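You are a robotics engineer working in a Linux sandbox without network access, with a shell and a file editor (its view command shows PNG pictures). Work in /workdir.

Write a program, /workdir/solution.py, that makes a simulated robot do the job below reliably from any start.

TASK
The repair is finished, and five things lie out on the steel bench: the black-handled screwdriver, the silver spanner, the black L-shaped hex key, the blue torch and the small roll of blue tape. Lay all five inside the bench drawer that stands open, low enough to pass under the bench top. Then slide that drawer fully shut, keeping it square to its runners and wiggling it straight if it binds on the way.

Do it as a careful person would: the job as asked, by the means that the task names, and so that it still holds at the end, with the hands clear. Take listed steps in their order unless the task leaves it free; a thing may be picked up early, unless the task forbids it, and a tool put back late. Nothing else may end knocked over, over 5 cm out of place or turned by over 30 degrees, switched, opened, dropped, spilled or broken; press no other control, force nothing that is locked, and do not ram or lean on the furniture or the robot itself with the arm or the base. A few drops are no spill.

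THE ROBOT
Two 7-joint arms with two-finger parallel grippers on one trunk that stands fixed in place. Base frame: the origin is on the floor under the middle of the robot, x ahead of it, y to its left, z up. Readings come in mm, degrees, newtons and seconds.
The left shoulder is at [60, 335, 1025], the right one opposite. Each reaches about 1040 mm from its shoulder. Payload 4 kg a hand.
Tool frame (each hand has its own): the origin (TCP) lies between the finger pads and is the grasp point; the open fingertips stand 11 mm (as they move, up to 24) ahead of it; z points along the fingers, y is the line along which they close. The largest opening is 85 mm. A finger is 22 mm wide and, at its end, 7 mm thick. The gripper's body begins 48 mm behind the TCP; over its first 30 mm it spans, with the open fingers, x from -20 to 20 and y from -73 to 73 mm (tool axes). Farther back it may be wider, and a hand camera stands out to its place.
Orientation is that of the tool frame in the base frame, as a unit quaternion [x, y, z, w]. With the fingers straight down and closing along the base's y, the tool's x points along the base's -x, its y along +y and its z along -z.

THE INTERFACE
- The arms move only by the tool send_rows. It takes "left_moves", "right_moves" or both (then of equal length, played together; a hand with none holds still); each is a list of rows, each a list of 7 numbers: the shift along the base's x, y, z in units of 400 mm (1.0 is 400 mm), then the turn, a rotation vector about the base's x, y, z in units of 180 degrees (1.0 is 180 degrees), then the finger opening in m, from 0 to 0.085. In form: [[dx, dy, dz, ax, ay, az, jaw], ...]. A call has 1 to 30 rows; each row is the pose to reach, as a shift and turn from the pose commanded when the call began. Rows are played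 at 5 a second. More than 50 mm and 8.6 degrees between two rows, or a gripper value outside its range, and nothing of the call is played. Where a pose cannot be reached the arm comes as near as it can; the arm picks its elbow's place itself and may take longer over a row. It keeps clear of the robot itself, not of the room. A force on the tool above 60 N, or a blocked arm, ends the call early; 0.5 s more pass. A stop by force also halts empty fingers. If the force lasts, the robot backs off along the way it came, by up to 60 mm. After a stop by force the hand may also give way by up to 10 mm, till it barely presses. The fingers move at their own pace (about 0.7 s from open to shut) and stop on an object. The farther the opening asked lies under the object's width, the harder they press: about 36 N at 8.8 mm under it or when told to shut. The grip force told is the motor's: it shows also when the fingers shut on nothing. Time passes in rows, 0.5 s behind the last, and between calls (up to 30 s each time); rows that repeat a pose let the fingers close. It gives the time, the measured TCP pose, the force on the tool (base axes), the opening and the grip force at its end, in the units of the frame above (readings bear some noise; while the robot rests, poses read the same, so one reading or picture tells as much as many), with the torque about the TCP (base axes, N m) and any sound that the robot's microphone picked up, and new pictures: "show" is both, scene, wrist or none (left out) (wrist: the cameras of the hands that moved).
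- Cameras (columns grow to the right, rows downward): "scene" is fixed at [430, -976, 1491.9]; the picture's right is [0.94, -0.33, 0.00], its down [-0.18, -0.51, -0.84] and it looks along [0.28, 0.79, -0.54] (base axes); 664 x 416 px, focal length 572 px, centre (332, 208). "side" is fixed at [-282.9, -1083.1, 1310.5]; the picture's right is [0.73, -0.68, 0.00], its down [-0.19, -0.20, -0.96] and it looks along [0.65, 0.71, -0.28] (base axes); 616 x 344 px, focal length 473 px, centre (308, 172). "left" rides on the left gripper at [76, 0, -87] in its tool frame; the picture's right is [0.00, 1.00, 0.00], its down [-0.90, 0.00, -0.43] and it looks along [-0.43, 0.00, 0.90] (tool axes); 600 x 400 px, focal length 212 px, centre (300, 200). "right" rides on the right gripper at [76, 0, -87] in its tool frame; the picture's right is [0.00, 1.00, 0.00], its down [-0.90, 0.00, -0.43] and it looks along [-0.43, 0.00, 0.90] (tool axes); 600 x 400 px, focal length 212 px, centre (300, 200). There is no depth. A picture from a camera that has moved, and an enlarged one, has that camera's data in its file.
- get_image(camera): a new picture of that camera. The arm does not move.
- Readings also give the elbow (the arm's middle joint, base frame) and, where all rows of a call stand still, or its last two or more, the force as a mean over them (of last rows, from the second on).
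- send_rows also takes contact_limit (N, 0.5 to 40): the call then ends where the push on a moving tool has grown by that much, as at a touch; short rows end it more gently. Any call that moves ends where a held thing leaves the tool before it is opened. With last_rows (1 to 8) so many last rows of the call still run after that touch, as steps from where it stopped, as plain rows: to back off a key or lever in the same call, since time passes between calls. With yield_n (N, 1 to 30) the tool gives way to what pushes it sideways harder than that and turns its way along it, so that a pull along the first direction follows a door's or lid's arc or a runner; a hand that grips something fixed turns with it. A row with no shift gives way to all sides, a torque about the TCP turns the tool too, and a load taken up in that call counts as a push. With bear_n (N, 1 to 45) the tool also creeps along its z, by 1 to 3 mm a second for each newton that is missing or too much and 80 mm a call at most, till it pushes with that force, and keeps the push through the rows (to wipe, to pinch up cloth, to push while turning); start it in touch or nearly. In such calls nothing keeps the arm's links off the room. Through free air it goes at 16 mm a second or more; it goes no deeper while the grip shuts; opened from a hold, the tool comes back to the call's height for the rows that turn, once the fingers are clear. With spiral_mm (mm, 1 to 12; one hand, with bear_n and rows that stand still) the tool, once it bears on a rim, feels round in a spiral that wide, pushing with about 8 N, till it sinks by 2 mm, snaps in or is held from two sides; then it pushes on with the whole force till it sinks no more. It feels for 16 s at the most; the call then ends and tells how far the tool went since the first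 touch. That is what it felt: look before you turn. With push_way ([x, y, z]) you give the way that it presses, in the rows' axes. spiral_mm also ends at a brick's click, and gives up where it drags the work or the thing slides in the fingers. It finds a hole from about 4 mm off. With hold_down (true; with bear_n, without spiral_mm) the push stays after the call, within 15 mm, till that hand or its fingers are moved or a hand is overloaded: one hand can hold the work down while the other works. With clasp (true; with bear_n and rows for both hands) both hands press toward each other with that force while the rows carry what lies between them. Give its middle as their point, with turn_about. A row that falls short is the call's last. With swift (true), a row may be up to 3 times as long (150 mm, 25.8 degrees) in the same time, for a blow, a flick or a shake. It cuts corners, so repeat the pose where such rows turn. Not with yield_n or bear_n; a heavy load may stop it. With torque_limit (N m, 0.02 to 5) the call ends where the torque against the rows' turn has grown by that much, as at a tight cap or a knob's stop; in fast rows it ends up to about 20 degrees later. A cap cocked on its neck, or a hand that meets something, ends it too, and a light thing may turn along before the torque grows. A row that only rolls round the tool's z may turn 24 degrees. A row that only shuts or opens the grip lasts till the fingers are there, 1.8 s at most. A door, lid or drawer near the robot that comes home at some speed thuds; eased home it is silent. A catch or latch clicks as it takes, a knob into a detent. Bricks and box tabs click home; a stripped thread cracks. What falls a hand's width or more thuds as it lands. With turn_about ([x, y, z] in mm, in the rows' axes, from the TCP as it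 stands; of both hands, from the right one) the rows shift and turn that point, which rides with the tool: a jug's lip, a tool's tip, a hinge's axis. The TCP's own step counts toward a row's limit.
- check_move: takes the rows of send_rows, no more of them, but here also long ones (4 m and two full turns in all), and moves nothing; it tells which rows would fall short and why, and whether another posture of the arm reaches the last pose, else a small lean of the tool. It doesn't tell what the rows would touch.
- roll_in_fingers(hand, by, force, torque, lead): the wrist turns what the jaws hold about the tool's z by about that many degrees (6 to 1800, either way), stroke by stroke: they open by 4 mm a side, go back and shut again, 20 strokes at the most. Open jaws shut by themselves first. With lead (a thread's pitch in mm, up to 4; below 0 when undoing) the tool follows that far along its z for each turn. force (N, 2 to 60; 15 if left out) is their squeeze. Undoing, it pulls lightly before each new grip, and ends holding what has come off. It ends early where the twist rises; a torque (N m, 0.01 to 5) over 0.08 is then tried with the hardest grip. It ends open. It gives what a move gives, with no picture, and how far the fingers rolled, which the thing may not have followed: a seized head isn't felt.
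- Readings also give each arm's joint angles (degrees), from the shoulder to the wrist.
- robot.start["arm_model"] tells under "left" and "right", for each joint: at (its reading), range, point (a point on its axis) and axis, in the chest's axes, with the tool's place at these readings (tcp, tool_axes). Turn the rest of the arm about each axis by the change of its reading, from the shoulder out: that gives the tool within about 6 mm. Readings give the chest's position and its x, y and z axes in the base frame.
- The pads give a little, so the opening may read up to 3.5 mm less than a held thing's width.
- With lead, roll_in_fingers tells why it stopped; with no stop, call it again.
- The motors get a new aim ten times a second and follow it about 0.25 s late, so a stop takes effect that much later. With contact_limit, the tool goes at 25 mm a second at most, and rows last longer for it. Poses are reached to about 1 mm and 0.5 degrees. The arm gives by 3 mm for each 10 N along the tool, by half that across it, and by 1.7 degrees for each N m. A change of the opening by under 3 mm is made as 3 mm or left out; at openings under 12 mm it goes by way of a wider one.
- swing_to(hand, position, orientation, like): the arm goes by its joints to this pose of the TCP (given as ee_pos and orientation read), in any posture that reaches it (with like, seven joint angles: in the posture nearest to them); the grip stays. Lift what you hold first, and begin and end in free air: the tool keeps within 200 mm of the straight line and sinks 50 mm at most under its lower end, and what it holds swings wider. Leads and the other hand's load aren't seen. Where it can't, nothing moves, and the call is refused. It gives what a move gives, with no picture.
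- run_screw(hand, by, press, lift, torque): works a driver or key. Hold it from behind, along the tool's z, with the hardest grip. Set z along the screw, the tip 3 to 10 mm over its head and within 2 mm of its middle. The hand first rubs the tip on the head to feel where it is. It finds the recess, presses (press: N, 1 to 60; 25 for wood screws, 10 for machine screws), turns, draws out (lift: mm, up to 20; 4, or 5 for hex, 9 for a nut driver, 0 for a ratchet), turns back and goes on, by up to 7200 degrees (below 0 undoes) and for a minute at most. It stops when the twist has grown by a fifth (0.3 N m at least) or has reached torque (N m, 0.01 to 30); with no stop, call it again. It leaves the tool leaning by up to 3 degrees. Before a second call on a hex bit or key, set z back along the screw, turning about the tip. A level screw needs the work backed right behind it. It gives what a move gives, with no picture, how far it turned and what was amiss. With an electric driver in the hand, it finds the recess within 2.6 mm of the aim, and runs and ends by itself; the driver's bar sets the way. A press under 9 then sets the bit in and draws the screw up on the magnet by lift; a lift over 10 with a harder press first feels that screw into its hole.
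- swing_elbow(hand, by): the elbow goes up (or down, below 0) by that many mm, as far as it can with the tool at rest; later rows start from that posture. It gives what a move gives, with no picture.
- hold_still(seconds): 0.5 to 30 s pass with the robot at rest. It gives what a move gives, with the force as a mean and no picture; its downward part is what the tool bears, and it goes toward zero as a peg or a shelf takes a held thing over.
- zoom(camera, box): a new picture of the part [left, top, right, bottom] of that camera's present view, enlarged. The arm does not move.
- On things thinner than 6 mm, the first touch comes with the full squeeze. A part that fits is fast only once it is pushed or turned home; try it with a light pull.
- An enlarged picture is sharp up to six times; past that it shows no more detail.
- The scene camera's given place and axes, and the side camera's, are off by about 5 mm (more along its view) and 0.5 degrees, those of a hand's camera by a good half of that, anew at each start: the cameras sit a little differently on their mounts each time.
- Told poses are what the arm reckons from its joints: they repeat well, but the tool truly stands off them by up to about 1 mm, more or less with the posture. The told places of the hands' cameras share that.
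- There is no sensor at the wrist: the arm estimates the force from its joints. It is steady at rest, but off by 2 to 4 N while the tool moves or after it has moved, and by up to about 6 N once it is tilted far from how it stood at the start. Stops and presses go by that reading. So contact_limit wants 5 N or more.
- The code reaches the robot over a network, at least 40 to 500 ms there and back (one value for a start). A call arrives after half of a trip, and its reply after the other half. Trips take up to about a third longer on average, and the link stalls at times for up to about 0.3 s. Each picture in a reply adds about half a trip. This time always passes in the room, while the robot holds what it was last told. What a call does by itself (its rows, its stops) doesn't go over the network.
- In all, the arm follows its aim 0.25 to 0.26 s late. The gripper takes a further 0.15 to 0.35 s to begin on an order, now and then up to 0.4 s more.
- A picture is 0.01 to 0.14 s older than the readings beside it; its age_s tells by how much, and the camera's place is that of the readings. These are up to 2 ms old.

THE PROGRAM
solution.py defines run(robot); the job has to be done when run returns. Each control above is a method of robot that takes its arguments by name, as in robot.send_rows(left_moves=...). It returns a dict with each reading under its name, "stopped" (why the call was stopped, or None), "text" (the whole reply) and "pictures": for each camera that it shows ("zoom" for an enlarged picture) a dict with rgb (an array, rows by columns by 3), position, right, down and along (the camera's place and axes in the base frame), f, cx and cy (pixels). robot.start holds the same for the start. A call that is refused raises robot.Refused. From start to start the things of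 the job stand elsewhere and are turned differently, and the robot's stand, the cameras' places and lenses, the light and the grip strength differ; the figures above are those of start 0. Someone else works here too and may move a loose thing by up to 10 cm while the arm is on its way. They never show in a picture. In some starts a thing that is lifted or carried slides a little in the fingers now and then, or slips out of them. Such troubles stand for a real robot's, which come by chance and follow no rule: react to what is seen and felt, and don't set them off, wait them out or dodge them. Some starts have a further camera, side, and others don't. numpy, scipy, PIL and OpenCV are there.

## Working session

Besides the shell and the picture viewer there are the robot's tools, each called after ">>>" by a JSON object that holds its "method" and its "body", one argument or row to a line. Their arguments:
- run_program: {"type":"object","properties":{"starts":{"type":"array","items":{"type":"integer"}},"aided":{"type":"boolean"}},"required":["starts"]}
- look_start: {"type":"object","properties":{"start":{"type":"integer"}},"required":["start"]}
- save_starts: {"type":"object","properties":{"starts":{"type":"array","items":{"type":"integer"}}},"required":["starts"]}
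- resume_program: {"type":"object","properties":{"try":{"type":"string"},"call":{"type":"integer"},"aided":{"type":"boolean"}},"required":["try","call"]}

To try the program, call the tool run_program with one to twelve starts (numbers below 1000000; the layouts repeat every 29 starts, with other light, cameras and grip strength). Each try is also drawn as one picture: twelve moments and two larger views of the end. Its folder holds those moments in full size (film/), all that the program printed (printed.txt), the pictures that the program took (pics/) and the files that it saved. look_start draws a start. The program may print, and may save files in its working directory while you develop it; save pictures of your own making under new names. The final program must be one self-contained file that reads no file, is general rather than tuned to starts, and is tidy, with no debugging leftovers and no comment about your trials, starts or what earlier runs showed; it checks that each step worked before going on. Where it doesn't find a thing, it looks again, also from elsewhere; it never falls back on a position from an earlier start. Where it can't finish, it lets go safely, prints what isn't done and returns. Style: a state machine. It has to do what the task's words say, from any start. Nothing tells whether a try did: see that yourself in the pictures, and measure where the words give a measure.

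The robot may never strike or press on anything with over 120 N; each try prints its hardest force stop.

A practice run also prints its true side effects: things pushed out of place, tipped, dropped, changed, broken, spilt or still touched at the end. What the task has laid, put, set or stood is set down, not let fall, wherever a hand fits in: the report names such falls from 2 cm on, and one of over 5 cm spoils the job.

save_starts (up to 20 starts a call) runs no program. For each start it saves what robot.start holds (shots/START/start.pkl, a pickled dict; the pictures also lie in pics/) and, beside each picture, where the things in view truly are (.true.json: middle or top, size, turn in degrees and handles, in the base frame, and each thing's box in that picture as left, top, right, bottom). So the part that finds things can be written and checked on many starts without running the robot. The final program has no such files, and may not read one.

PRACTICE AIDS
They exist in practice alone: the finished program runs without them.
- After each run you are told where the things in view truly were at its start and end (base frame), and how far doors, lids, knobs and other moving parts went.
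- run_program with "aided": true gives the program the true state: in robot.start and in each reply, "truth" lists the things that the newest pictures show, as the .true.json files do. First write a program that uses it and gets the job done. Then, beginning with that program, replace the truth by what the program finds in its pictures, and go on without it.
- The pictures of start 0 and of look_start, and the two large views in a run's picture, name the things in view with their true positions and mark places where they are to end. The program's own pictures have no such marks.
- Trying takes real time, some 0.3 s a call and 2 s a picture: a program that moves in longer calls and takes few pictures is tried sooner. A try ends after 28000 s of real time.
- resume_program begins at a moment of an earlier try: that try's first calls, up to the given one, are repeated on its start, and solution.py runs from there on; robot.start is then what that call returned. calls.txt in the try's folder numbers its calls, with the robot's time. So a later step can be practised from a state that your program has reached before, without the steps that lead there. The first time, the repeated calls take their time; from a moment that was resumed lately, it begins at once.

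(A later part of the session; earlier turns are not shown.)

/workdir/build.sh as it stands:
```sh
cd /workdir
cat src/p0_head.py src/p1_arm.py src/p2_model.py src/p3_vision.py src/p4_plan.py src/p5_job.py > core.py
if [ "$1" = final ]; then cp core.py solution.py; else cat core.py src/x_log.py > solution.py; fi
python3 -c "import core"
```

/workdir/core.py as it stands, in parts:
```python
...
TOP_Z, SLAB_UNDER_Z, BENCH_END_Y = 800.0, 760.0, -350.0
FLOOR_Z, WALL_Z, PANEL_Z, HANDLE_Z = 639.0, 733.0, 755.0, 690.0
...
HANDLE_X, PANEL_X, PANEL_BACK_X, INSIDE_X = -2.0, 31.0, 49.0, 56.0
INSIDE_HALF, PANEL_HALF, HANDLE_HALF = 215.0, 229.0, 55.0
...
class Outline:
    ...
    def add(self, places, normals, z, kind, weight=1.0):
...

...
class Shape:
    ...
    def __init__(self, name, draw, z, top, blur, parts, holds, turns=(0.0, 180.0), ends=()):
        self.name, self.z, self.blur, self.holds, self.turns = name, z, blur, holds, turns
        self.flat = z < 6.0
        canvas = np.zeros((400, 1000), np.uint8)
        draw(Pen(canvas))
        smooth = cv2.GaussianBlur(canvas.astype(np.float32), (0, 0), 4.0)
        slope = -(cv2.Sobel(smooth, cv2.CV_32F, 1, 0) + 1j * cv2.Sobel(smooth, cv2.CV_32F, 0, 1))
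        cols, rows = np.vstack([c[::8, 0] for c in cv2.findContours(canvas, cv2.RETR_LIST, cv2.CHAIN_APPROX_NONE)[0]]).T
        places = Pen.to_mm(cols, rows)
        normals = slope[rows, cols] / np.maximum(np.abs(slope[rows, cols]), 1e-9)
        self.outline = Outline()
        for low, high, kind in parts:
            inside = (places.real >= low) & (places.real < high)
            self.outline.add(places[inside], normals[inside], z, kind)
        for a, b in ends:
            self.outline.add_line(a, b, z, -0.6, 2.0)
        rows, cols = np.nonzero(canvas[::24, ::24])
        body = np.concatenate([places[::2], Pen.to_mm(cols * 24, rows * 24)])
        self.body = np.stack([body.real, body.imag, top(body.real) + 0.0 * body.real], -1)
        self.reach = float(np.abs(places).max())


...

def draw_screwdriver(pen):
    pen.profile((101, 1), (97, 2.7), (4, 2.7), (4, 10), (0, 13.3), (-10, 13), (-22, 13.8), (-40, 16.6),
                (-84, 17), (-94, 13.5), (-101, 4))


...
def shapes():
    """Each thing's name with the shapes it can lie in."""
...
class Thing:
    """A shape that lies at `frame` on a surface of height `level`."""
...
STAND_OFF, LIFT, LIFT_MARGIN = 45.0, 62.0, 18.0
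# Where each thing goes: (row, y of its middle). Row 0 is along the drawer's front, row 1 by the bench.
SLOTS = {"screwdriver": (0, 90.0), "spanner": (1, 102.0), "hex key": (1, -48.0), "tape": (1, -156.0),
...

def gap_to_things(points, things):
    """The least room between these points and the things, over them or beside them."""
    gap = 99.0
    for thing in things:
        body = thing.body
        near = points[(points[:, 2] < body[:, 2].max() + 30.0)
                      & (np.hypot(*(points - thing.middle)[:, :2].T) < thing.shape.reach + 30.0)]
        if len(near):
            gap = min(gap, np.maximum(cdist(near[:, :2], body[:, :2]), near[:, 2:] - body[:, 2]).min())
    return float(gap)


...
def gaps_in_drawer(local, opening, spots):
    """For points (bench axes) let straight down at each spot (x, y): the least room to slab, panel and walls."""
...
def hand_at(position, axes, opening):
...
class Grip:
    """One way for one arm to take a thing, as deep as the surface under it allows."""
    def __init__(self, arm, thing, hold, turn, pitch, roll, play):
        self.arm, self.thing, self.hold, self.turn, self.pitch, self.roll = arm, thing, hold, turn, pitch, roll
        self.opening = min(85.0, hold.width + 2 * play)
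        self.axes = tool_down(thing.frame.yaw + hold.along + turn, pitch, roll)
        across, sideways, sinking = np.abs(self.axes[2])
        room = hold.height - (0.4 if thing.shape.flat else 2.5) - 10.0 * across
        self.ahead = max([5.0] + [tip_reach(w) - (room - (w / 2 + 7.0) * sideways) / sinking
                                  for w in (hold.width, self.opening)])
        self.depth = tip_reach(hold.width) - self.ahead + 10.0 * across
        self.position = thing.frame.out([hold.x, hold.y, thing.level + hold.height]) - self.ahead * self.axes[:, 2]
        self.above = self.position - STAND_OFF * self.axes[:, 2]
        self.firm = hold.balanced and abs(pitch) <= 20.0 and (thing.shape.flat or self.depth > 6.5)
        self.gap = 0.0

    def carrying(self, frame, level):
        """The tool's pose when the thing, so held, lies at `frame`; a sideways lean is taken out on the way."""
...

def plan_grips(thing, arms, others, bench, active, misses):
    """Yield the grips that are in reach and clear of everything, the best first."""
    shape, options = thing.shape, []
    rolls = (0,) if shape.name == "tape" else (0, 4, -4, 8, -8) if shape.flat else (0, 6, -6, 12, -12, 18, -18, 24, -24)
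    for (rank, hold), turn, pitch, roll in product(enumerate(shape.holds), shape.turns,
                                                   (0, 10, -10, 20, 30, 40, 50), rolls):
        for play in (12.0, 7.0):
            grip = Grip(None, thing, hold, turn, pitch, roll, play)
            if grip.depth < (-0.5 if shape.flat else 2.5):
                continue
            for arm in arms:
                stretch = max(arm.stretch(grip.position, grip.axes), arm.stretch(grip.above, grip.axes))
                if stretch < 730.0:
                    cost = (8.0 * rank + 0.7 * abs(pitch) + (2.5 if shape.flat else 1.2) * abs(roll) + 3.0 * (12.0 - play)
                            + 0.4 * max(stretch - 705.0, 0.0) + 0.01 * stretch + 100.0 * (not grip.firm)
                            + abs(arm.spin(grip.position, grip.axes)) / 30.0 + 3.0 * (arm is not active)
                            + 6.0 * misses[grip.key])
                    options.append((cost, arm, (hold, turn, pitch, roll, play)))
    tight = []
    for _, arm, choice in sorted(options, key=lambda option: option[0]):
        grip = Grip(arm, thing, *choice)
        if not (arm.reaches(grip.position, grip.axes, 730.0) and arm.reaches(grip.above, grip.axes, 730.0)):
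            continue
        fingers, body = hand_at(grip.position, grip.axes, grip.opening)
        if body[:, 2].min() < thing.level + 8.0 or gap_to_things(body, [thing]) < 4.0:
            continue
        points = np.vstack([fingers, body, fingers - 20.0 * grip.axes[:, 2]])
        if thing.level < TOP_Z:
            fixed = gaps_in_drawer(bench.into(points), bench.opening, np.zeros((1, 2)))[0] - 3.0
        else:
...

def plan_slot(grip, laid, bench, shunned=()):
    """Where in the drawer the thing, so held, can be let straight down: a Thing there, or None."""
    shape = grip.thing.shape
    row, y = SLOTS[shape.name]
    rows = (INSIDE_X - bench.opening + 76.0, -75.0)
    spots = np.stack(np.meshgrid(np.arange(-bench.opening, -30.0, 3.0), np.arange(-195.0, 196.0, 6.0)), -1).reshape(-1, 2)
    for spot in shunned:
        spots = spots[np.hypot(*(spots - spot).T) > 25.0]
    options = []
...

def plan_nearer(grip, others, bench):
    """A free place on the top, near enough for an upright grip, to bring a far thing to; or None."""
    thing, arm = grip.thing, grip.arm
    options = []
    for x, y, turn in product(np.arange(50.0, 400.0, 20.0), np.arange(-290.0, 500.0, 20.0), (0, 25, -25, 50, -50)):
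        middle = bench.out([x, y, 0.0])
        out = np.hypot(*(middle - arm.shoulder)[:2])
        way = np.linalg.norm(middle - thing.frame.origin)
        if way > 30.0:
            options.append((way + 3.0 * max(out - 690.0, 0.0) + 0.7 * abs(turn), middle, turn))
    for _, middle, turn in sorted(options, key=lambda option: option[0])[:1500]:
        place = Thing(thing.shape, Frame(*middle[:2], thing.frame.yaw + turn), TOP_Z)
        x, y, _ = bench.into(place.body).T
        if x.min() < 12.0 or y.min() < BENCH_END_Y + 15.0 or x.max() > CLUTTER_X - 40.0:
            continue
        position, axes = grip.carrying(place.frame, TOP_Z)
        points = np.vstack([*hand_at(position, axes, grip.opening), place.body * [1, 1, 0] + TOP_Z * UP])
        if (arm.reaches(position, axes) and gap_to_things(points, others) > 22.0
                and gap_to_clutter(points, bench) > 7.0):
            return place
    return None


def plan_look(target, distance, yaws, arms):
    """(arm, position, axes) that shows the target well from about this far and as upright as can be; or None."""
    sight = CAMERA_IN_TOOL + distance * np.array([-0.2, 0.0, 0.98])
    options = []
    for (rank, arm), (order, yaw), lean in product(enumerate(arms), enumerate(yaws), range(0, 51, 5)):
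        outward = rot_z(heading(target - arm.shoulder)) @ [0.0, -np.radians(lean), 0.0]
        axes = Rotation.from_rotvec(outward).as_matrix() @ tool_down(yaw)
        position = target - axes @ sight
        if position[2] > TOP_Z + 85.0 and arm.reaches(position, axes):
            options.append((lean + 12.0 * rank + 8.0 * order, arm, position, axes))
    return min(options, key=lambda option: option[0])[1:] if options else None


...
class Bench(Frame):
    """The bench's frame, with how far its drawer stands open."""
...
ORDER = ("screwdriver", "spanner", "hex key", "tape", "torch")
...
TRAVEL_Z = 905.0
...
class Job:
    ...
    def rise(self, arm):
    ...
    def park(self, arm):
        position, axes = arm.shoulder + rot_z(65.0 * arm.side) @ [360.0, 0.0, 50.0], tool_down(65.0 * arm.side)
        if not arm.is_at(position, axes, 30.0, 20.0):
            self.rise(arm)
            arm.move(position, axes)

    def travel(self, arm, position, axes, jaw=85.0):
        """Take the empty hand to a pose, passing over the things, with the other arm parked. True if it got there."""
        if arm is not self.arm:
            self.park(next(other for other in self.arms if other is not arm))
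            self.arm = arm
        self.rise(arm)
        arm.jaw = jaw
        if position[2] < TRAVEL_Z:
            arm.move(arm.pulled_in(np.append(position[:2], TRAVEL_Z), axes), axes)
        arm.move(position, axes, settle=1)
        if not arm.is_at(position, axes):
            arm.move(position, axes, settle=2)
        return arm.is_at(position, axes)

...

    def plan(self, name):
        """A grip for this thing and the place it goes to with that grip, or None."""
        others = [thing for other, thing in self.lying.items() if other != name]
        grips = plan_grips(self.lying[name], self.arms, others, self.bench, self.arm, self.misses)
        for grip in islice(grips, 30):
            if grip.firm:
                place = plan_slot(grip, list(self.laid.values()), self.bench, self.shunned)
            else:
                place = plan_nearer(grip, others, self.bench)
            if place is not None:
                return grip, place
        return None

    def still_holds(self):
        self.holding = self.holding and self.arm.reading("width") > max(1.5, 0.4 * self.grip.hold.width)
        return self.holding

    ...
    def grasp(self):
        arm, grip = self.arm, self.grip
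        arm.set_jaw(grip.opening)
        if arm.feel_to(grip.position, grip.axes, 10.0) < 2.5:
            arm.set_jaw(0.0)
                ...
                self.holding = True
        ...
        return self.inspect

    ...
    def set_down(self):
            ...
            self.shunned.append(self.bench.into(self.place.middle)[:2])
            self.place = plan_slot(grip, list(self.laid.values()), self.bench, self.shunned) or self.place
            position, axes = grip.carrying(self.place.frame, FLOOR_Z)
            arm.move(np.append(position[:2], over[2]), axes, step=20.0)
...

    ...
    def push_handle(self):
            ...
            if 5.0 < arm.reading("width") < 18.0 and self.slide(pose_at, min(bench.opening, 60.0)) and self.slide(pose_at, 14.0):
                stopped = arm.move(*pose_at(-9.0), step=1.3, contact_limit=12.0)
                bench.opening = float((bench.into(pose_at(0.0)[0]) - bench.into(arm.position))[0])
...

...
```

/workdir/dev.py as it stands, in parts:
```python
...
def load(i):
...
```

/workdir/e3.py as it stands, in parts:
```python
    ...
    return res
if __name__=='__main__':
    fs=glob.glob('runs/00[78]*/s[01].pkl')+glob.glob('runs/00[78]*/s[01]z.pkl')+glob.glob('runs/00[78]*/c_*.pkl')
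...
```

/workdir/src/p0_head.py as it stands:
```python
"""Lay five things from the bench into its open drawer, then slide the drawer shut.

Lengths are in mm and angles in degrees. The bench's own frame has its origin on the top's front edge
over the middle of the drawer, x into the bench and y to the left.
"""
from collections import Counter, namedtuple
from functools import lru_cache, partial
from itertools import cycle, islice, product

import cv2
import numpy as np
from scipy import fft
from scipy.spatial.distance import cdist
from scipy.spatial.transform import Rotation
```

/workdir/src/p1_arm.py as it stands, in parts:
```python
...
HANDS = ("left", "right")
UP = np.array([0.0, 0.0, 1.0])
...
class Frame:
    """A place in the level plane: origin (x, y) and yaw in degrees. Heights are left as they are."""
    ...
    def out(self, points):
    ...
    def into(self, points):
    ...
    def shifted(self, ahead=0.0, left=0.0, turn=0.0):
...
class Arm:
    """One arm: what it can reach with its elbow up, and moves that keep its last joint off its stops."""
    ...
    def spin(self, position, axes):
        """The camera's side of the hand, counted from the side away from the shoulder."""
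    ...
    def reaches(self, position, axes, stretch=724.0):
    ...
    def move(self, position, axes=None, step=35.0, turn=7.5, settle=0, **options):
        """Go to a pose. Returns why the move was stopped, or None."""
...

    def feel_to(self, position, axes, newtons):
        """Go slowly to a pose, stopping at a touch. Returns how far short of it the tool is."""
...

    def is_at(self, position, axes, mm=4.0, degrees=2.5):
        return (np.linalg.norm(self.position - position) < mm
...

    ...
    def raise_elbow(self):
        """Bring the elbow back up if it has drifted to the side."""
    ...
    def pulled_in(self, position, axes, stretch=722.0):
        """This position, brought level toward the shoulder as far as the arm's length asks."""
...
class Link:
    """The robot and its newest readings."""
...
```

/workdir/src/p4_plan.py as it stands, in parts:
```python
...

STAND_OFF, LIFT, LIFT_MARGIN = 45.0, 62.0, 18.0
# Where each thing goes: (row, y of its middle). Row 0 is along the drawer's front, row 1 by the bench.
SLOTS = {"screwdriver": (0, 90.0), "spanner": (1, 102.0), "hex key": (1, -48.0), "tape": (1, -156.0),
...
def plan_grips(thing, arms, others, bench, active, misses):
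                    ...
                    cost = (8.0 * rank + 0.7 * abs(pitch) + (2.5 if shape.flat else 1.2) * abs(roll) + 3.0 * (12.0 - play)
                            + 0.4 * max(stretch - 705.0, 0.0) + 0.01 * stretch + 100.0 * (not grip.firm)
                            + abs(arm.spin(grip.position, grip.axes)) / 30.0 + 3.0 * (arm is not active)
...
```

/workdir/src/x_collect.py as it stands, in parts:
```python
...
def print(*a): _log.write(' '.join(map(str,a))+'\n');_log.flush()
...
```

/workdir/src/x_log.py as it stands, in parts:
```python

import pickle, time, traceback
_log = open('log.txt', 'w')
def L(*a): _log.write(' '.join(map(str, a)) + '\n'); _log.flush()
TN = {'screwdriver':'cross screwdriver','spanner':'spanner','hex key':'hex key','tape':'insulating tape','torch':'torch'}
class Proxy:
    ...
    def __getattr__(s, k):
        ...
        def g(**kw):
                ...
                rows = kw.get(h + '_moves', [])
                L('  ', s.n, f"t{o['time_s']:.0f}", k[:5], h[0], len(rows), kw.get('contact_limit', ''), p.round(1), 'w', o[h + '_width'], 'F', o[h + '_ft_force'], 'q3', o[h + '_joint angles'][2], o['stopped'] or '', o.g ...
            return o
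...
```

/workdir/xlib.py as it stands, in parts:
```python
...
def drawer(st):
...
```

```bash
cd /workdir && python3 - <<'E'
s=open('src/p0_head.py').read()
s=s.replace("cycle, islice, product","cycle, islice, permutations, product")
open('src/p0_head.py','w').write(s)

s=open('src/p1_arm.py').read()
a=s.index("    def feel_to");b=s.index("    def is_at")
s=s[:a]+'''    def feel_to(self, position, axes, newtons, beyond=0.0):
        """Go slowly to a pose, or up to `beyond` past it, and stop at a touch. Returns how far short the tool is.

        A stop counts as a touch once a second push gets no farther.
        """
        way = (position - self.position) / max(np.linalg.norm(position - self.position), 1e-9)
        short = (position - self.position) @ way
        for _ in range(6):
            before, near = short, short < 14.0
            if near:
                stopped = self.move(position + beyond * way, axes, step=2.0, settle=1, contact_limit=newtons)
            else:
                stopped = self.move(position - 8.0 * way, axes, step=5.0, contact_limit=newtons)
            short = float((position - self.position) @ way)
            if near and (not stopped or short < 1.5) or before - short < 2.0:
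                break
        return short

'''+s[b:]
open('src/p1_arm.py','w').write(s)

s=open('src/p2_model.py').read()
s=s.replace("""        self.reach = float(np.abs(places).max())
""","""        self.reach, self.length = float(np.abs(places).max()), float(np.ptp(places.real))
""")
open('src/p2_model.py','w').write(s)

s=open('src/p4_plan.py').read()
a=s.index("# Where each thing goes");b=s.index("def gap_to_things")
s=s[:a]+'''# The thick, long things share a row along the drawer's front; the others share one by the bench.
ROWS = (("screwdriver", "torch"), ("spanner", "hex key", "tape"))


'''+s[b:]
a=s.index("def plan_slot");b=s.index("def plan_nearer")
s=s[:a]+'''def shares_of_row(name, laid, lying, arms, bench):
    """For each order of the things in this one's row: (its y, how ill that order suits the others)."""
    shares = []
    for order in permutations(next(row for row in ROWS if name in row)):
        lengths = np.array([shapes()[other][0].length for other in order])
        gap = (2 * INSIDE_HALF - lengths.sum()) / (len(order) + 1.6)
        ys = dict(zip(order, -INSIDE_HALF + np.cumsum(lengths + gap) + 0.3 * gap - lengths / 2))
        cost = 0.0
        for other in set(order) - {name}:
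            if other in laid:
                cost += 0.6 * max(abs(bench.into(laid[other].middle)[1] - ys[other]) - 15.0, 0.0)
            elif other in lying:
                arm = min(arms, key=lambda a: np.linalg.norm(lying[other].middle - a.shoulder))
                cost += 0.1 * max(np.hypot(*(bench.out([-90.0, ys[other], 0.0]) - arm.shoulder)[:2]) - 620.0, 0.0)
        shares.append((ys[name], cost))
    return np.array(shares)


def gaps_to_laid(local, spots, laid, bench):
    """For points (bench axes) put at each spot (x, y): the least room to the things in the drawer."""
    gaps = np.full(len(spots), 99.0)
    for thing in laid:
        body = bench.into(thing.body)
        low = local[local[:, 2] < body[:, 2].max() + 5.0]
        low = np.unique(np.round(low[:, :2] / 4.0), axis=0) * 2.0
        free = np.ones((400, 400), np.uint8)
        for x, y in body[:, :2] / 2.0 + 200.0:
            cv2.circle(free, (int(y), int(x)), 1, 0, -1)
        room = 2.0 * cv2.distanceTransform(free, cv2.DIST_L2, 3)
        cells = np.clip((spots[:, None] / 2.0 + low + 200.0).astype(int), 0, 399)
        gaps = np.minimum(gaps, room[cells[..., 0], cells[..., 1]].min(1))
    return gaps


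def plan_slot(grip, laid, lying, arms, bench, shunned=()):
    """Where in the drawer the thing, so held, can be let straight down: (cost, a Thing there), or None."""
    shape = grip.thing.shape
    shares = shares_of_row(shape.name, laid, lying, arms, bench)
    row_x = INSIDE_X - bench.opening + 70.0 if shape.name in ROWS[0] else -60.0
    grid = np.meshgrid(np.arange(-bench.opening, -30.0, 3.0), np.arange(-192.0, 193.0, 6.0))
    everywhere = np.stack(grid, -1).reshape(-1, 2)
    options = []
    for yaw in np.arange(-180.0, 180.0, 15.0):
        frame = Frame(0.0, 0.0, yaw - grip.hold.along - grip.turn)
        position, axes = grip.carrying(frame, FLOOR_Z)
        body = Thing(shape, frame, FLOOR_Z).body
        hand = np.vstack(hand_at(position, axes, grip.release))
        gaps = np.minimum(gaps_in_drawer(hand, bench.opening, everywhere),
                          gaps_in_drawer(body, bench.opening, everywhere) - 3.0)
        spots, gaps = everywhere[gaps > 5.0], gaps[gaps > 5.0]
        crowding = gaps_to_laid(np.vstack([hand, body * [1, 1, 0] + FLOOR_Z * UP]), spots, laid.values(), bench)
        costs = (0.5 * np.abs(spots[:, 0] + position[0] - row_x)
                 + (0.4 * np.abs(spots[:, 1:] - shares[:, 0]) + shares[:, 1]).min(1, initial=999.0)
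                 + 6.0 * np.maximum(10.0 - gaps, 0.0) + 4.0 * np.maximum(8.0 - crowding, 0.0) ** 1.5
                 + (0.05 if shape.name == "tape" else 0.7) * abs(abs(yaw) - 90.0))
        for spot in shunned:
            costs += 60.0 * (np.hypot(*(spots - spot).T) < 30.0)
        options += zip(costs, spots, [frame.yaw] * len(spots))
    best = None
    for cost, spot, yaw in sorted(options, key=lambda option: option[0]):
        if best is not None and cost >= best[0]:
            break
        frame = bench.shifted(*spot, yaw)
        position, axes = grip.carrying(frame, FLOOR_Z)
        if all(grip.arm.reaches(position + rise * UP, axes) for rise in (TOP_Z + LIFT - FLOOR_Z, 0.0)):
            cost += abs(grip.arm.spin(position, axes)) / 40.0
            if best is None or cost < best[0]:
                best = cost, Thing(shape, frame, FLOOR_Z)
    return best


'''+s[b:]
s=s.replace("    for _, arm, choice in sorted(options, key=lambda option: option[0]):\n        grip = Grip(arm, thing, *choice)\n","    for cost, arm, choice in sorted(options, key=lambda option: option[0]):\n        grip = Grip(arm, thing, *choice)\n        grip.cost = cost\n")
s=s.replace("        self.gap = 0.0\n","        self.gap = self.cost = 0.0\n")
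s=s.replace("def plan_nearer(",'''def plan_move(name, lying, laid, arms, bench, misses):
    """The best grip for this thing and the place it goes to with that grip, or None."""
    others = [thing for other, thing in lying.items() if other != name]
    best, floor, slots = None, None, {}
    for grip in islice(plan_grips(lying[name], arms, others, bench, misses), 60):
        if best is not None and (grip.gap < 7.0 or grip.cost + floor >= best[0]):
            break
        if grip.firm:
            kind = grip.arm.name, grip.hold, grip.pitch, 0.0 if name == "tape" else grip.turn
            if kind in slots:
                continue
            slots[kind] = plan_slot(grip, laid, lying, arms, bench)
            cost, place = slots[kind] or (0.0, None)
        else:
            cost, place = 0.0, plan_nearer(grip, others, bench)
        if place is not None and (best is None or grip.cost + cost < best[0]):
            best, floor = (grip.cost + cost, grip, place), min(cost, 30.0)
    return best and best[1:]


def plan_nearer(''')
s=s.replace("def plan_grips(thing, arms, others, bench, active, misses):","def plan_grips(thing, arms, others, bench, misses):").replace("3.0 * (arm is not active)","3.0 * arms.index(arm)")
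# move plan_move after plan_nearer
a=s.index("def plan_move");b=s.index("def plan_nearer");c=s.index("def plan_look")
s=s[:a]+s[b:c]+s[a:b]+s[c:]
open('src/p4_plan.py','w').write(s)

s=open('src/p5_job.py').read()
a=s.index("    def plan(self, name)");b=s.index("    def still_holds")
s=s[:a]+'''    def plan(self, name):
        return plan_move(name, self.lying, self.laid, self.arms_by_turn, self.bench, self.misses)

'''+s[b:]
s=s.replace("[360.0, 0.0, 50.0]","[460.0, 0.0, 20.0]")
s=s.replace("""            self.rise(arm)
            arm.move(position, axes)
""","""            self.rise(arm)
            arm.move(position, axes)
            arm.raise_elbow()
""")
s=s.replace("""        if position[2] < TRAVEL_Z:
            arm.move(arm.pulled_in(np.append(position[:2], TRAVEL_Z), axes), axes)
        arm.move(position, axes, settle=1)
        if not arm.is_at(position, axes):
            arm.move(position, axes, settle=2)
""","""        arm.move(arm.pulled_in(np.append(position[:2], max(position[2], TRAVEL_Z)), axes, 730.0), axes)
        arm.raise_elbow()
        for _ in range(2):
            if not arm.is_at(position, axes, 2.0, 1.0):
                arm.move(position, axes, step=25.0, settle=1)
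""")
s=s.replace("if arm.feel_to(grip.position, grip.axes, 10.0) < 2.5:","if arm.feel_to(grip.position, grip.axes, 6.0, 4.0 if grip.thing.shape.flat else 0.0) < 2.5:")
s=s.replace("""            self.place = plan_slot(grip, list(self.laid.values()), self.bench, self.shunned) or self.place
""","""            _, self.place = plan_slot(grip, self.laid, self.lying, self.arms, self.bench, self.shunned)
""")
s=s.replace("pose_at(-9.0)","pose_at(-14.0)")
open('src/p5_job.py','w').write(s)
s=open('src/x_log.py').read()
s=s.replace("import pickle, time, traceback","import pickle, time, traceback\nnp.set_printoptions(suppress=True)")
s=s.replace("o['stopped'] or '', o.get('heard') or '')","(o['stopped'] or '')[:75].replace('the force on the tool changed by as much as was asked','TOUCH').replace('stopped in ',''), o.get('heard') or '')")
open('src/x_log.py','w').write(s)
E
sh build.sh; cat > e4.py <<'E'
from core import *
from dev import load,frame
import time,glob,pickle,sys
from multiprocessing import Pool
N={'screwdriver':'cross screwdriver','spanner':'spanner','hex key':'hex key','tape':'insulating tape','torch':'torch'}
def sim(i):
    t0=time.time()
    s,T=load(i);o,a=frame(T);B=Bench(Frame(*o,np.degrees(a)).shifted(-10),258)
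    class R: start=s
    l=Link(R);arms=[Arm(l,h) for h in HANDS]
    ly={n:Thing(shapes()[n][0],Frame(*T[t]['centre'][:2],T[t]['yaw']),800) for n,t in N.items()};laid={};out=[];mx=0
    for n in ORDER:
        for rep in range(3):
            t=time.time();r=plan_move(n,ly,laid,arms,B,Counter());mx=max(mx,time.time()-t)
            if r is None: out.append(n+' FAIL');break
            g,p=r;arms.sort(key=lambda a:a is not g.arm)
            if p.level==800:
                out.append(f"[{n[:2]} {g.arm.name[0]}{g.pitch}/{g.roll} h{g.hold.x:.0f}]");ly[n]=p;continue
            pos,ax=g.carrying(p.frame,639);hand=np.vstack(hand_at(pos,ax,g.release))
            gw=gaps_in_drawer(B.into(hand),260,np.zeros((1,2)))[0];gt=gap_to_things(np.vstack([hand,p.body*[1,1,0]+639*UP]),laid.values())
            x,y,_=B.into(p.middle)
            out.append(f"{n[:2]} {g.arm.name[0]}{g.pitch}/{g.roll} g{g.gap:.0f} ({x:.0f},{y:.0f}) w{gw:.0f} t{gt:.0f}".replace(' g99','').replace(' t99','').replace('l0/0','l').replace('r0/0','r'));laid[n]=p;del ly[n];break
    return f"{i} "+'|'.join(out)+f' {mx:.0f}s'
if __name__=='__main__':
    with Pool(2) as P:
        for r in P.imap(sim,range(29)): print(r)
E
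time python3 e4.py
```

```text
0 [sc l20/18 h-46]|sc l (-123,90) w15|sp l10/0 (-75,18) w11 t20|he r10/0 (-90,-138) w11 t25|ta l-10/0 (-57,144) w11 t11|[to r40/6 h2]|to r0/6 (-129,-108) w12 t9 4s
1 sc l (-123,-90) w15|sp r (-75,18) w11 t13|he r0/-4 (-60,-138) w11 t23|ta l10/0 (-75,156) w12 t23|[to r30/0 h2]|to r10/0 (-129,102) w11 t10 1s
2 sc l10/12 (-123,-90) w15|sp r (-75,18) w11 t20|he r (-60,-138) w11 t10|ta r20/0 g82 (-63,156) w10 t23|[to r30/-24 h2]|to r (-126,114) w12 t9 1s
3 sc l g81 (-123,-90) w15|sp l (-75,18) w11 t13|he r (-60,-138) w11 t23|ta l (-69,144) w11 t11|to r20/-18 g89 (-135,108) w13 t11 1s
4 sc l (-123,-90) w15|sp l (-75,-18) w11 t20|he r (-90,138) w11 t25|ta r20/0 (-135,48) w24 t9|to r10/0 (-126,108) w12 t0 2s
5 sc l (-123,90) w15|sp r20/0 (-75,18) w11 t20|he r (-60,-138) w11 t23|ta l20/0 g52 (-129,-54) w30 t12|to r20/12 (-126,-108) w12 t1 1s
6 sc l0/6 (-123,-90) w15|sp l (-75,18) w11 t21|he r (-60,-138) w11 t10|ta l (-69,144) w11 t11|to r0/-12 (-129,108) w13 t7 1s
7 sc l (-123,90) w15|sp l (-75,18) w11 t20|he r (-90,-138) w11 t25|ta l20/0 (-60,162) w7 t3|to r10/6 (-135,-120) w9 t8 2s
8 sc l (-123,-90) w15|sp l g59 (-75,18) w11 t13|he r (-60,-138) w11 t23|ta l (-69,144) w11 t11|to r10/0 (-126,102) w12 t5 1s
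9 sc l (-123,-90) w15|sp l (-75,18) w11 t8|he l (-60,-138) w11 t24|ta l10/0 (-87,150) w14 t10|to l10/18 (-132,108) w10 t6 4s
10 sc l (-123,-90) w15|sp l (-75,18) w11 t13|he r10/0 g7 (-60,-138) w11 t13|ta r20/0 g38 (-63,156) w10 t23|to r20/0 (-138,114) w11 t10 0s
11 sc l10/12 (-123,90) w15|sp l g62 (-75,-102) w11 t29|he r (-90,138) w11 t13|ta r20/0 g18 (-66,36) w5 t6|to r10/0 (-126,-108) w12 t11 1s
12 sc r20/0 (-123,-90) w15|sp r (-75,18) w11 t13|he r (-60,-138) w11 t23|ta r20/0 g31 (-63,156) w10 t23|to r20/6 g94 (-126,108) w12 t10 1s
13 sc l (-123,-90) w15|sp l (-75,18) w11 t13|he r (-60,-138) w11 t23|ta l (-69,144) w11 t11|to r (-129,108) w9 t7 0s
14 sc l0/-6 g64 (-123,90) w15|sp r0/-4 (-75,-102) w11 t29|he r (-60,138) w11 t23|ta l (-66,36) w11 t10|[to r40/0 h66]|to r (-126,-108) w12 t11 1s
15 [sc l20/18 h-46]|sc l10/0 g29 (-123,-90) w15|sp r (-75,18) w11 t20|he r (-60,-138) w11 t10|[ta l40/0 h0]|ta l (-69,144) w11 t10|[to r50/0 h2]|to r (-126,102) w12 t8 0s
16 sc l (-123,-90) w15|sp l (-75,18) w11 t13|he r (-60,-138) w11 t23|[ta l30/0 h0]|ta l g33 (-69,144) w11 t11|to l0/12 (-129,108) w13 t7 1s
17 sc l20/0 (-123,90) w15|sp r10/0 (-75,102) w11 t10|he r10/0 (-90,-138) w11|[ta l40/0 h0]|ta l (-66,-48) w11 t13|[to r50/-12 h2]|to r (-129,-108) w12 t9 2s
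18 sc l (-123,90) w15|sp r10/0 (-75,102) w11 t10|he r10/0 (-90,-138) w11|[ta l50/0 h0]|ta l (-66,-48) w11 t13|[to r40/6 h2]|to r (-129,-108) w12 t9 3s
19 sc l (-123,90) w15|sp l (-75,-102) w11 t39|he r g39 (-60,138) w11 t10|ta l20/0 (-63,36) w10 t11|to r (-126,-108) w12 t11 0s
20 sc l (-123,-90) w15|sp l (-75,18) w11 t20|he r (-60,-138) w11 t10|[ta l30/0 h0]|ta l (-69,144) w11 t10|to r10/0 (-126,102) w12 t8 1s
21 [sc l50/0 h-46]|sc l10/0 g56 (-123,90) w15|sp l (-75,-102) w11 t32|he r20/0 g86 (-90,138) w11 t13|ta l20/0 (-66,36) w5 t6|to r (-126,-108) w12 t11 1s
22 sc l (-123,-90) w15|sp r (-75,18) w11 t20|he r g81 (-60,-138) w11 t10|[ta l50/0 h0]|ta l (-69,144) w11 t10|to r0/6 (-126,102) w12 t8 1s
23 sc l (-123,-90) w15|sp l g23 (-75,18) w11 t13|he r10/0 (-60,-138) w11 t23|ta l (-69,144) w11 t11|to l20/0 (-135,108) w10 t10 0s
24 sc l (-123,-90) w15|sp l (-75,18) w11 t13|he r10/0 (-90,-150) w11 t13|ta l20/0 g46 (-63,156) w10 t23|to r20/18 g85 (-126,114) w12 t8 0s
25 sc l0/-6 (-123,90) w15|sp l (-75,102) w11 t10|he r (-90,-138) w11|ta r20/0 (-63,-36) w10 t12|[to r40/0 h66]|to r0/-6 (-129,-108) w12 t9 3s
26 sc l10/0 (-123,90) w15|sp r (-75,102) w11 t12|[he l30/0 h8]|he l (-90,-138) w11|ta l20/0 (-63,-36) w10 t14|[to r40/6 h2]|to r (-129,-108) w12 t9 3s
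27 sc r10/0 (-123,90) w15|sp r (-75,-18) w11 t14|he r (-90,138) w11 t13|ta r (-81,-150) w11 t17|to r-10/-6 (-135,-102) w8 t6 5s
28 sc l (-123,-90) w15|sp r (-75,18) w11 t13|he r (-60,-138) w11 t23|ta r (-81,150) w11 t16|to r20/0 (-135,102) w10 t7 3s
real	0m35.650s
user	1m4.736s
sys	0m3.487s
```

```bash
cd /workdir && python3 - <<'E'
s=open('src/p4_plan.py').read()
s=s.replace("""        costs = (0.5 * np.abs(spots[:, 0] + position[0] - row_x)
""","""        off_row = np.abs(spots[:, 0] + position[0] - row_x)
        costs = (0.5 * off_row + 3.0 * np.maximum(off_row - 28.0, 0.0)
""")
a=s.index("def plan_move");b=s.index("def plan_look")
s=s[:a]+'''def plan_move(name, lying, laid, arms, bench, misses):
    """The best grip for this thing and the place it goes to with that grip, or None.

    The place is in the drawer or, for a thing that lies too far off for a good grip, nearer on the top.
    """
    others = [thing for other, thing in lying.items() if other != name]
    best, tried = (np.inf, None, None), set()
    for grip in islice(plan_grips(lying[name], arms, others, bench, misses), 80):
        if best[1] is not None and (grip.gap < 7.0 or grip.cost + 30.0 >= best[0]):
            break
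        kind = grip.arm.name, grip.hold, grip.pitch, grip.firm, grip.turn if name != "tape" else 0.0
        if kind in tried:
            continue
        tried.add(kind)
        slot = plan_slot(grip, laid, lying, arms, bench) if grip.firm else None
        if slot is not None and grip.cost + slot[0] < best[0]:
            best = grip.cost + slot[0], grip, slot[1]
        if grip.cost + DETOUR < best[0] and (grip.pitch > 0 or not grip.firm):
            place = plan_nearer(grip, others, bench)
            best = best if place is None else (grip.cost + DETOUR, grip, place)
    return best[1:] if best[1] is not None else None


'''+s[b:]
s=s.replace(" + 100.0 * (not grip.firm)"," + 15.0 * (not grip.firm)")
s=s.replace("STAND_OFF, LIFT, LIFT_MARGIN = 45.0, 62.0, 18.0","STAND_OFF, LIFT, LIFT_MARGIN = 45.0, 62.0, 18.0\nDETOUR = 90.0")
s=s.replace("islice(plan_grips(lying[name], arms, others, bench, misses), 80)","islice(plan_grips(lying[name], arms, others, bench, misses), 200)")
open('src/p4_plan.py','w').write(s)
E
sh build.sh; time python3 e4.py | sed 's/ w1[0-9]//g; s/ t[1-9][0-9]//g'
```

```text
0 [sc l20/18 h-46]|sc l (-123,90)|sp l10/0 (-75,18)|he r10/0 (-90,-138)|ta l-10/0 (-57,144)|[to r40/6 h2]|to r0/6 (-129,-108) t9 3s
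1 sc l (-123,-90)|sp r (-75,18)|he r0/-4 (-60,-138)|ta l10/0 (-75,156)|[to r30/0 h2]|to r10/0 (-129,102) 1s
2 sc l10/12 (-123,-90)|sp r (-75,18)|he r (-60,-138)|ta r20/0 g82 (-63,156)|[to r30/-24 h2]|to r (-126,114) t9 1s
3 sc l g81 (-123,-90)|sp l (-75,18)|he r (-60,-138)|ta l (-69,144)|to r20/-18 g89 (-135,108) 1s
4 sc l (-123,-90)|sp l (-75,-18)|he r (-90,138)|[ta r20/0 h0]|ta r-10/0 (-57,-144)|to r10/0 (-126,102) t6 1s
5 sc l (-123,90)|sp r20/0 (-75,18)|he r (-60,-138)|ta l20/0 g52 (-60,162) w7 t3|to r20/12 (-126,-108) 1s
6 sc l0/6 (-123,-90)|sp l (-75,18)|he r (-60,-138)|ta l (-69,144)|to r0/-12 (-129,108) t7 1s
7 sc l (-123,90)|sp l (-75,18)|he r (-90,-138)|ta l20/0 (-60,162) w7 t3|to r10/6 (-135,-120) w9 t8 3s
8 sc l (-123,-90)|sp l g59 (-75,18)|he r (-60,-138)|ta l (-69,144)|to r10/0 (-126,102) t5 1s
9 sc l (-123,-90)|sp l (-75,18) t8|he l (-60,-138)|ta l10/0 (-87,150)|to l10/18 (-132,108) t6 4s
10 sc l (-123,-90)|sp l (-75,18)|he r10/0 g7 (-60,-138)|ta r20/0 g38 (-63,156)|to r20/0 (-138,114) 0s
11 sc l10/12 (-123,90)|sp l g62 (-75,-102)|he r (-90,138)|ta r20/0 g18 (-66,36) w5 t6|to r10/0 (-126,-108) 1s
12 sc r20/0 (-123,-90)|sp r (-75,18)|he r (-60,-138)|ta r20/0 g31 (-63,156)|to r20/6 g94 (-126,108) 0s
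13 sc l (-123,-90)|sp l (-75,18)|he r (-60,-138)|ta l (-69,144)|to r (-129,108) w9 t7 0s
14 sc l0/-6 g64 (-123,90)|sp r0/-4 (-75,-102)|he r (-60,138)|ta l (-66,36)|[to r40/0 h66]|to r (-126,-108) 1s
15 [sc l20/18 h-46]|sc l10/0 g29 (-123,-90)|sp r (-75,18)|he r (-60,-138)|[ta l40/0 h0]|ta l (-69,144)|[to r50/0 h2]|to r (-126,102) t8 0s
16 sc l (-123,-90)|sp l (-75,18)|he r (-60,-138)|[ta l30/0 h0]|ta l g33 (-69,144)|to l0/12 (-129,108) t7 1s
17 sc l20/0 (-123,90)|sp r10/0 (-75,102)|he r10/0 (-90,-138)|[ta l40/0 h0]|ta l (-66,-48)|[to r50/-12 h2]|to r (-129,-108) t9 2s
18 sc l (-123,90)|sp r10/0 (-75,102)|he r10/0 (-90,-138)|[ta l50/0 h0]|ta l (-66,-48)|[to r40/6 h2]|to r (-129,-108) t9 2s
19 sc l (-123,90)|sp l (-75,-102)|he r g39 (-60,138)|ta l20/0 (-63,36)|to r (-126,-108) 0s
20 sc l (-123,-90)|sp l (-75,18)|he r (-60,-138)|[ta l30/0 h0]|ta l (-69,144)|to r10/0 (-126,102) t8 1s
21 [sc l50/0 h-46]|sc l10/0 g56 (-123,90)|sp l (-75,-102)|he r20/0 g86 (-90,138)|ta l20/0 (-66,36) w5 t6|to r (-126,-108) 1s
22 sc l (-123,-90)|sp r (-75,18)|he r g81 (-60,-138)|[ta l50/0 h0]|ta l (-69,144)|to r0/6 (-126,102) t8 1s
23 sc l (-123,-90)|sp l g23 (-75,18)|he r10/0 (-60,-138)|ta l (-69,144)|to l20/0 (-135,108) 1s
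24 sc l (-123,-90)|sp l (-75,18)|he r10/0 (-90,-150)|ta l20/0 g46 (-63,156)|to r20/18 g85 (-126,114) t8 0s
25 sc l0/-6 (-123,90)|sp l (-75,102)|he r (-90,-138)|ta r20/0 (-63,-36)|[to r40/0 h66]|to r0/-6 (-129,-108) t9 3s
26 sc l10/0 (-123,90)|sp r (-75,102)|[he l30/0 h8]|he l (-90,-138)|ta l20/0 (-63,-36)|[to r40/6 h2]|to r (-129,-108) t9 3s
27 sc r10/0 (-123,90)|sp r (-75,-18)|he r (-90,138)|ta r (-81,-150)|to r-10/-6 (-135,-102) w8 t6 6s
28 sc l (-123,-90)|sp r (-75,18)|he r (-60,-138)|ta r (-81,150)|to r20/0 (-135,102) t7 3s
real	0m34.998s
user	1m3.681s
sys	0m3.685s
```

```bash
cd /workdir && cat > summ.py <<'E'
import sys,glob,re
AB={'find_bench':'B','survey':'s','choose':'','inspect':'i','approach':'a','grasp':'g','carry':'c','set_down':'d','confirm':'k','recover':'R','check_drawer':'K','push_panel':'P','push_handle':'H','finish':'F'}
for d in sorted(glob.glob(f'runs/{sys.argv[1]}*/')):
    L=open(d+'log.txt').read().split('\n');seq='';nm=None;notes=[];st='';q=0
    for l in L:
        if l.startswith('STATE'):
            w=l.split(' ',2);st=w[1];n=w[2][:2]
            if st=='inspect' and n!=nm: seq+=' '+n+':';nm=n
            seq+=AB.get(st,'<'+st+'>')
        elif 'REFUSED' in l or 'Traceback' in l or 'Error' in l: notes.append(st+l[:150])
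        elif re.match(r'\s+\d+ t',l):
            m=re.search(r'q3 (\S+) (.*)',l);q=max(q,abs(float(m[1])));r=m[2].strip()
            if r and not ('TOUCH' in r and st in('grasp','push_handle') and '[' not in r): notes.append(f"{st}/{nm} "+re.sub(r'\s+',' ',re.sub(r' F .*q3 \S+','',l)).replace('send_ ','')[:150].replace('; the commanded pose now lies on',''))
    print(d[5:],seq,'q3',q)
    for n in notes[:int(sys.argv[2]) if len(sys.argv)>2 else 8]: print('     ',n)
E
cat > show.sh <<'E'
# show.sh rundir from to
awk -v a=$2 -v b=$3 '{ if ($1 ~ /^[0-9]+$/) n=$1; if (n>=a && n<=b) print }' runs/$1/log.txt | sed 's/send_//; s/  */ /g; s/; the commanded.*//' | cut -c1-${4:-170}
E
```

```text
(no output)
```

>>> {"method": "run_program", "body": {
  "starts": [0,1,2,3,4,5],
  "aided": true
}}

```text
start 0: the program ran to its end; ended at 323 s after 140 calls; force stops 0; side effects: none; picture: runs/010_start0/film.png
truly, at the start (base frame, mm): hex key middle [772.0, -339.0, 803.0], turned 117.0 degrees; inside of the right bench drawer top [670.0, -48.0, 639.0], turned -90.0 degrees; cross screwdriver middle [900.0, 219.0, 815.0], turned -82.0 degrees; spanner middle [707.0, 35.0, 804.0], turned -60.0 degrees; insulating tape middle [752.0, 197.0, 809.0], turned 30.0 degrees; torch middle [969.0, -189.0, 822.0], turned 165.0 degrees; right bench drawer middle [568.0, -48.0, 673.0], slid to 260.0 (shut 0.0, open 340.0)
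truly, at the end (base frame, mm): hex key middle [568.0, -187.0, 642.0], turned 90.0 degrees; inside of the right bench drawer top [670.0, -48.0, 639.0], turned -90.0 degrees; cross screwdriver middle [963.0, 263.0, 808.0], turned -81.0 degrees; spanner middle [583.0, -30.0, 643.0], turned -90.0 degrees; insulating tape middle [577.0, 100.0, 648.0], turned -45.0 degrees; torch middle [536.0, 0.0, 661.0], turned -91.0 degrees; right bench drawer middle [568.0, -48.0, 673.0], slid to 260.0 (shut 0.0, open 340.0)
truly, parts that move: right bench drawer slides from 0 (shut) to 340 (open) mm: 260 at the start, 260 to 260 on the way, 260 at the end
Not done: the screwdriver is not in the drawer; the drawer is not shut.

start 1: the program ran to its end; ended at 429 s after 184 calls; force stops 0; side effects: none; picture: runs/010_start1/film.png
truly, at the start (base frame, mm): hex key middle [784.0, -236.0, 803.0], turned -94.0 degrees; inside of the right bench drawer top [520.0, 2.0, 639.0], turned -90.0 degrees; cross screwdriver middle [587.0, 334.0, 815.0], turned -3.0 degrees; spanner middle [614.0, -141.0, 804.0], turned 100.0 degrees; insulating tape middle [761.0, 239.0, 809.0], turned -5.0 degrees; torch middle [894.0, -96.0, 822.0], turned 15.0 degrees; right bench drawer middle [418.0, 2.0, 673.0], slid to 260.0 (shut 0.0, open 340.0)
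truly, at the end (base frame, mm): hex key middle [706.0, -130.0, 642.0], turned -90.0 degrees; cross screwdriver middle [647.0, -90.0, 654.0], turned -90.0 degrees; spanner middle [691.0, 26.0, 643.0], turned 91.0 degrees; insulating tape middle [693.0, 159.0, 648.0], turned 70.0 degrees; torch middle [644.0, 112.0, 661.0], turned 104.0 degrees; right bench drawer middle [678.0, 2.0, 673.0], slid to 0.0 (shut 0.0, open 340.0)
truly, parts that move: right bench drawer slides from 0 (shut) to 340 (open) mm: 260 at the start, -0 to 260 on the way, 0 at the end; tare button slides from 0 (shut) to 2 (open) mm: -0 at the start, -0 to -0 on the way, -0 at the end
All five things are in the drawer and it is shut.

start 2: the program ran to its end; ended at 350 s after 163 calls; force stops 0; side effects: none; picture: runs/010_start2/film.png
truly, at the start (base frame, mm): hex key middle [669.0, -418.0, 803.0], turned -42.0 degrees; inside of the right bench drawer top [570.0, -148.0, 639.0], turned -90.0 degrees; cross screwdriver middle [803.0, 145.0, 815.0], turned 97.0 degrees; spanner middle [661.0, -183.0, 804.0], turned -87.0 degrees; insulating tape middle [812.0, -47.0, 809.0], turned -38.0 degrees; torch middle [930.0, -138.0, 822.0], turned 69.0 degrees; right bench drawer middle [468.0, -148.0, 673.0], slid to 260.0 (shut 0.0, open 340.0)
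truly, at the end (base frame, mm): hex key middle [760.0, -273.0, 642.0], turned -90.0 degrees; cross screwdriver middle [696.0, -235.0, 654.0], turned 92.0 degrees; spanner middle [742.0, -132.0, 643.0], turned -89.0 degrees; insulating tape middle [753.0, 7.0, 648.0], turned -4.0 degrees; torch middle [692.0, -34.0, 661.0], turned -91.0 degrees; right bench drawer middle [728.0, -148.0, 673.0], slid to 0.0 (shut 0.0, open 340.0)
truly, parts that move: right bench drawer slides from 0 (shut) to 340 (open) mm: 260 at the start, -0 to 260 on the way, 0 at the end
Refused in finish: row 1 steps farther than a row can; nothing moved

start 3: the program ran to its end; ended at 372 s after 155 calls; force stops 0; side effects: none; picture: runs/010_start3/film.png
truly, at the start (base frame, mm): hex key middle [734.0, -258.0, 803.0], turned -117.0 degrees; inside of the right bench drawer top [470.0, -48.0, 639.0], turned -90.0 degrees; cross screwdriver middle [655.0, -14.0, 815.0], turned 11.0 degrees; spanner middle [502.0, -82.0, 804.0], turned 77.0 degrees; insulating tape middle [627.0, 233.0, 809.0], turned -41.0 degrees; torch middle [836.0, -13.0, 822.0], turned -95.0 degrees; right bench drawer middle [368.0, -48.0, 673.0], slid to 260.0 (shut 0.0, open 340.0)
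truly, at the end (base frame, mm): hex key middle [658.0, -189.0, 642.0], turned -91.0 degrees; cross screwdriver middle [596.0, -146.0, 654.0], turned -90.0 degrees; spanner middle [643.0, -28.0, 643.0], turned 91.0 degrees; insulating tape middle [641.0, 101.0, 648.0], turned -146.0 degrees; torch middle [592.0, 55.0, 660.0], turned -76.0 degrees; right bench drawer middle [628.0, -48.0, 673.0], slid to 0.0 (shut 0.0, open 340.0)
truly, parts that move: right bench drawer slides from 0 (shut) to 340 (open) mm: 260 at the start, 0 to 260 on the way, 0 at the end
Refused in finish: row 1 steps farther than a row can; nothing moved

start 4: the program ran to its end; ended at 449 s after 198 calls; force stops 0; side effects: none; picture: runs/010_start4/film.png
truly, at the start (base frame, mm): hex key middle [589.0, -316.0, 803.0], turned 6.0 degrees; inside of the right bench drawer top [520.0, 2.0, 639.0], turned -90.0 degrees; cross screwdriver middle [610.0, 353.0, 815.0], turned 124.0 degrees; spanner middle [620.0, -17.0, 804.0], turned -150.0 degrees; insulating tape middle [765.0, 22.0, 809.0], turned 127.0 degrees; torch middle [809.0, -194.0, 822.0], turned 172.0 degrees; right bench drawer middle [418.0, 2.0, 673.0], slid to 260.0 (shut 0.0, open 340.0)
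truly, at the end (base frame, mm): hex key middle [681.0, 142.0, 642.0], turned 90.0 degrees; cross screwdriver middle [647.0, -84.0, 654.0], turned 91.0 degrees; spanner middle [692.0, -12.0, 643.0], turned 91.0 degrees; insulating tape middle [712.0, -134.0, 648.0], turned -122.0 degrees; torch middle [646.0, 116.0, 661.0], turned -90.0 degrees; right bench drawer middle [678.0, 2.0, 673.0], slid to 0.0 (shut 0.0, open 340.0)
truly, parts that move: right bench drawer slides from 0 (shut) to 340 (open) mm: 260 at the start, 0 to 260 on the way, 0 at the end
The hex key slipped out of the fingers; looking for it.
The tape slipped out of the fingers; looking for it.
All five things are in the drawer and it is shut.

start 5: the program ran to its end; ended at 430 s after 180 calls; force stops 0; side effects: none; picture: runs/010_start5/film.png
truly, at the start (base frame, mm): hex key middle [656.0, -265.0, 803.0], turned -92.0 degrees; inside of the right bench drawer top [620.0, 2.0, 639.0], turned -90.0 degrees; cross screwdriver middle [746.0, 340.0, 815.0], turned -8.0 degrees; spanner middle [853.0, -190.0, 804.0], turned 35.0 degrees; insulating tape middle [834.0, 115.0, 809.0], turned 63.0 degrees; torch middle [845.0, -23.0, 822.0], turned -177.0 degrees; right bench drawer middle [518.0, 2.0, 673.0], slid to 260.0 (shut 0.0, open 340.0)
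truly, at the end (base frame, mm): hex key middle [811.0, -136.0, 642.0], turned -90.0 degrees; cross screwdriver middle [747.0, 90.0, 654.0], turned -92.0 degrees; spanner middle [793.0, 20.0, 643.0], turned 90.0 degrees; insulating tape middle [810.0, 148.0, 648.0], turned 32.0 degrees; torch middle [751.0, -106.0, 661.0], turned -90.0 degrees; right bench drawer middle [778.0, 2.0, 673.0], slid to 0.1 (shut 0.0, open 340.0)
truly, parts that move: right bench drawer slides from 0 (shut) to 340 (open) mm: 260 at the start, 0.1 to 260 on the way, 0.1 at the end; tare button slides from 0 (shut) to 2 (open) mm: -0 at the start, -0 to -0 on the way, -0 at the end
All five things are in the drawer and it is shut.
```

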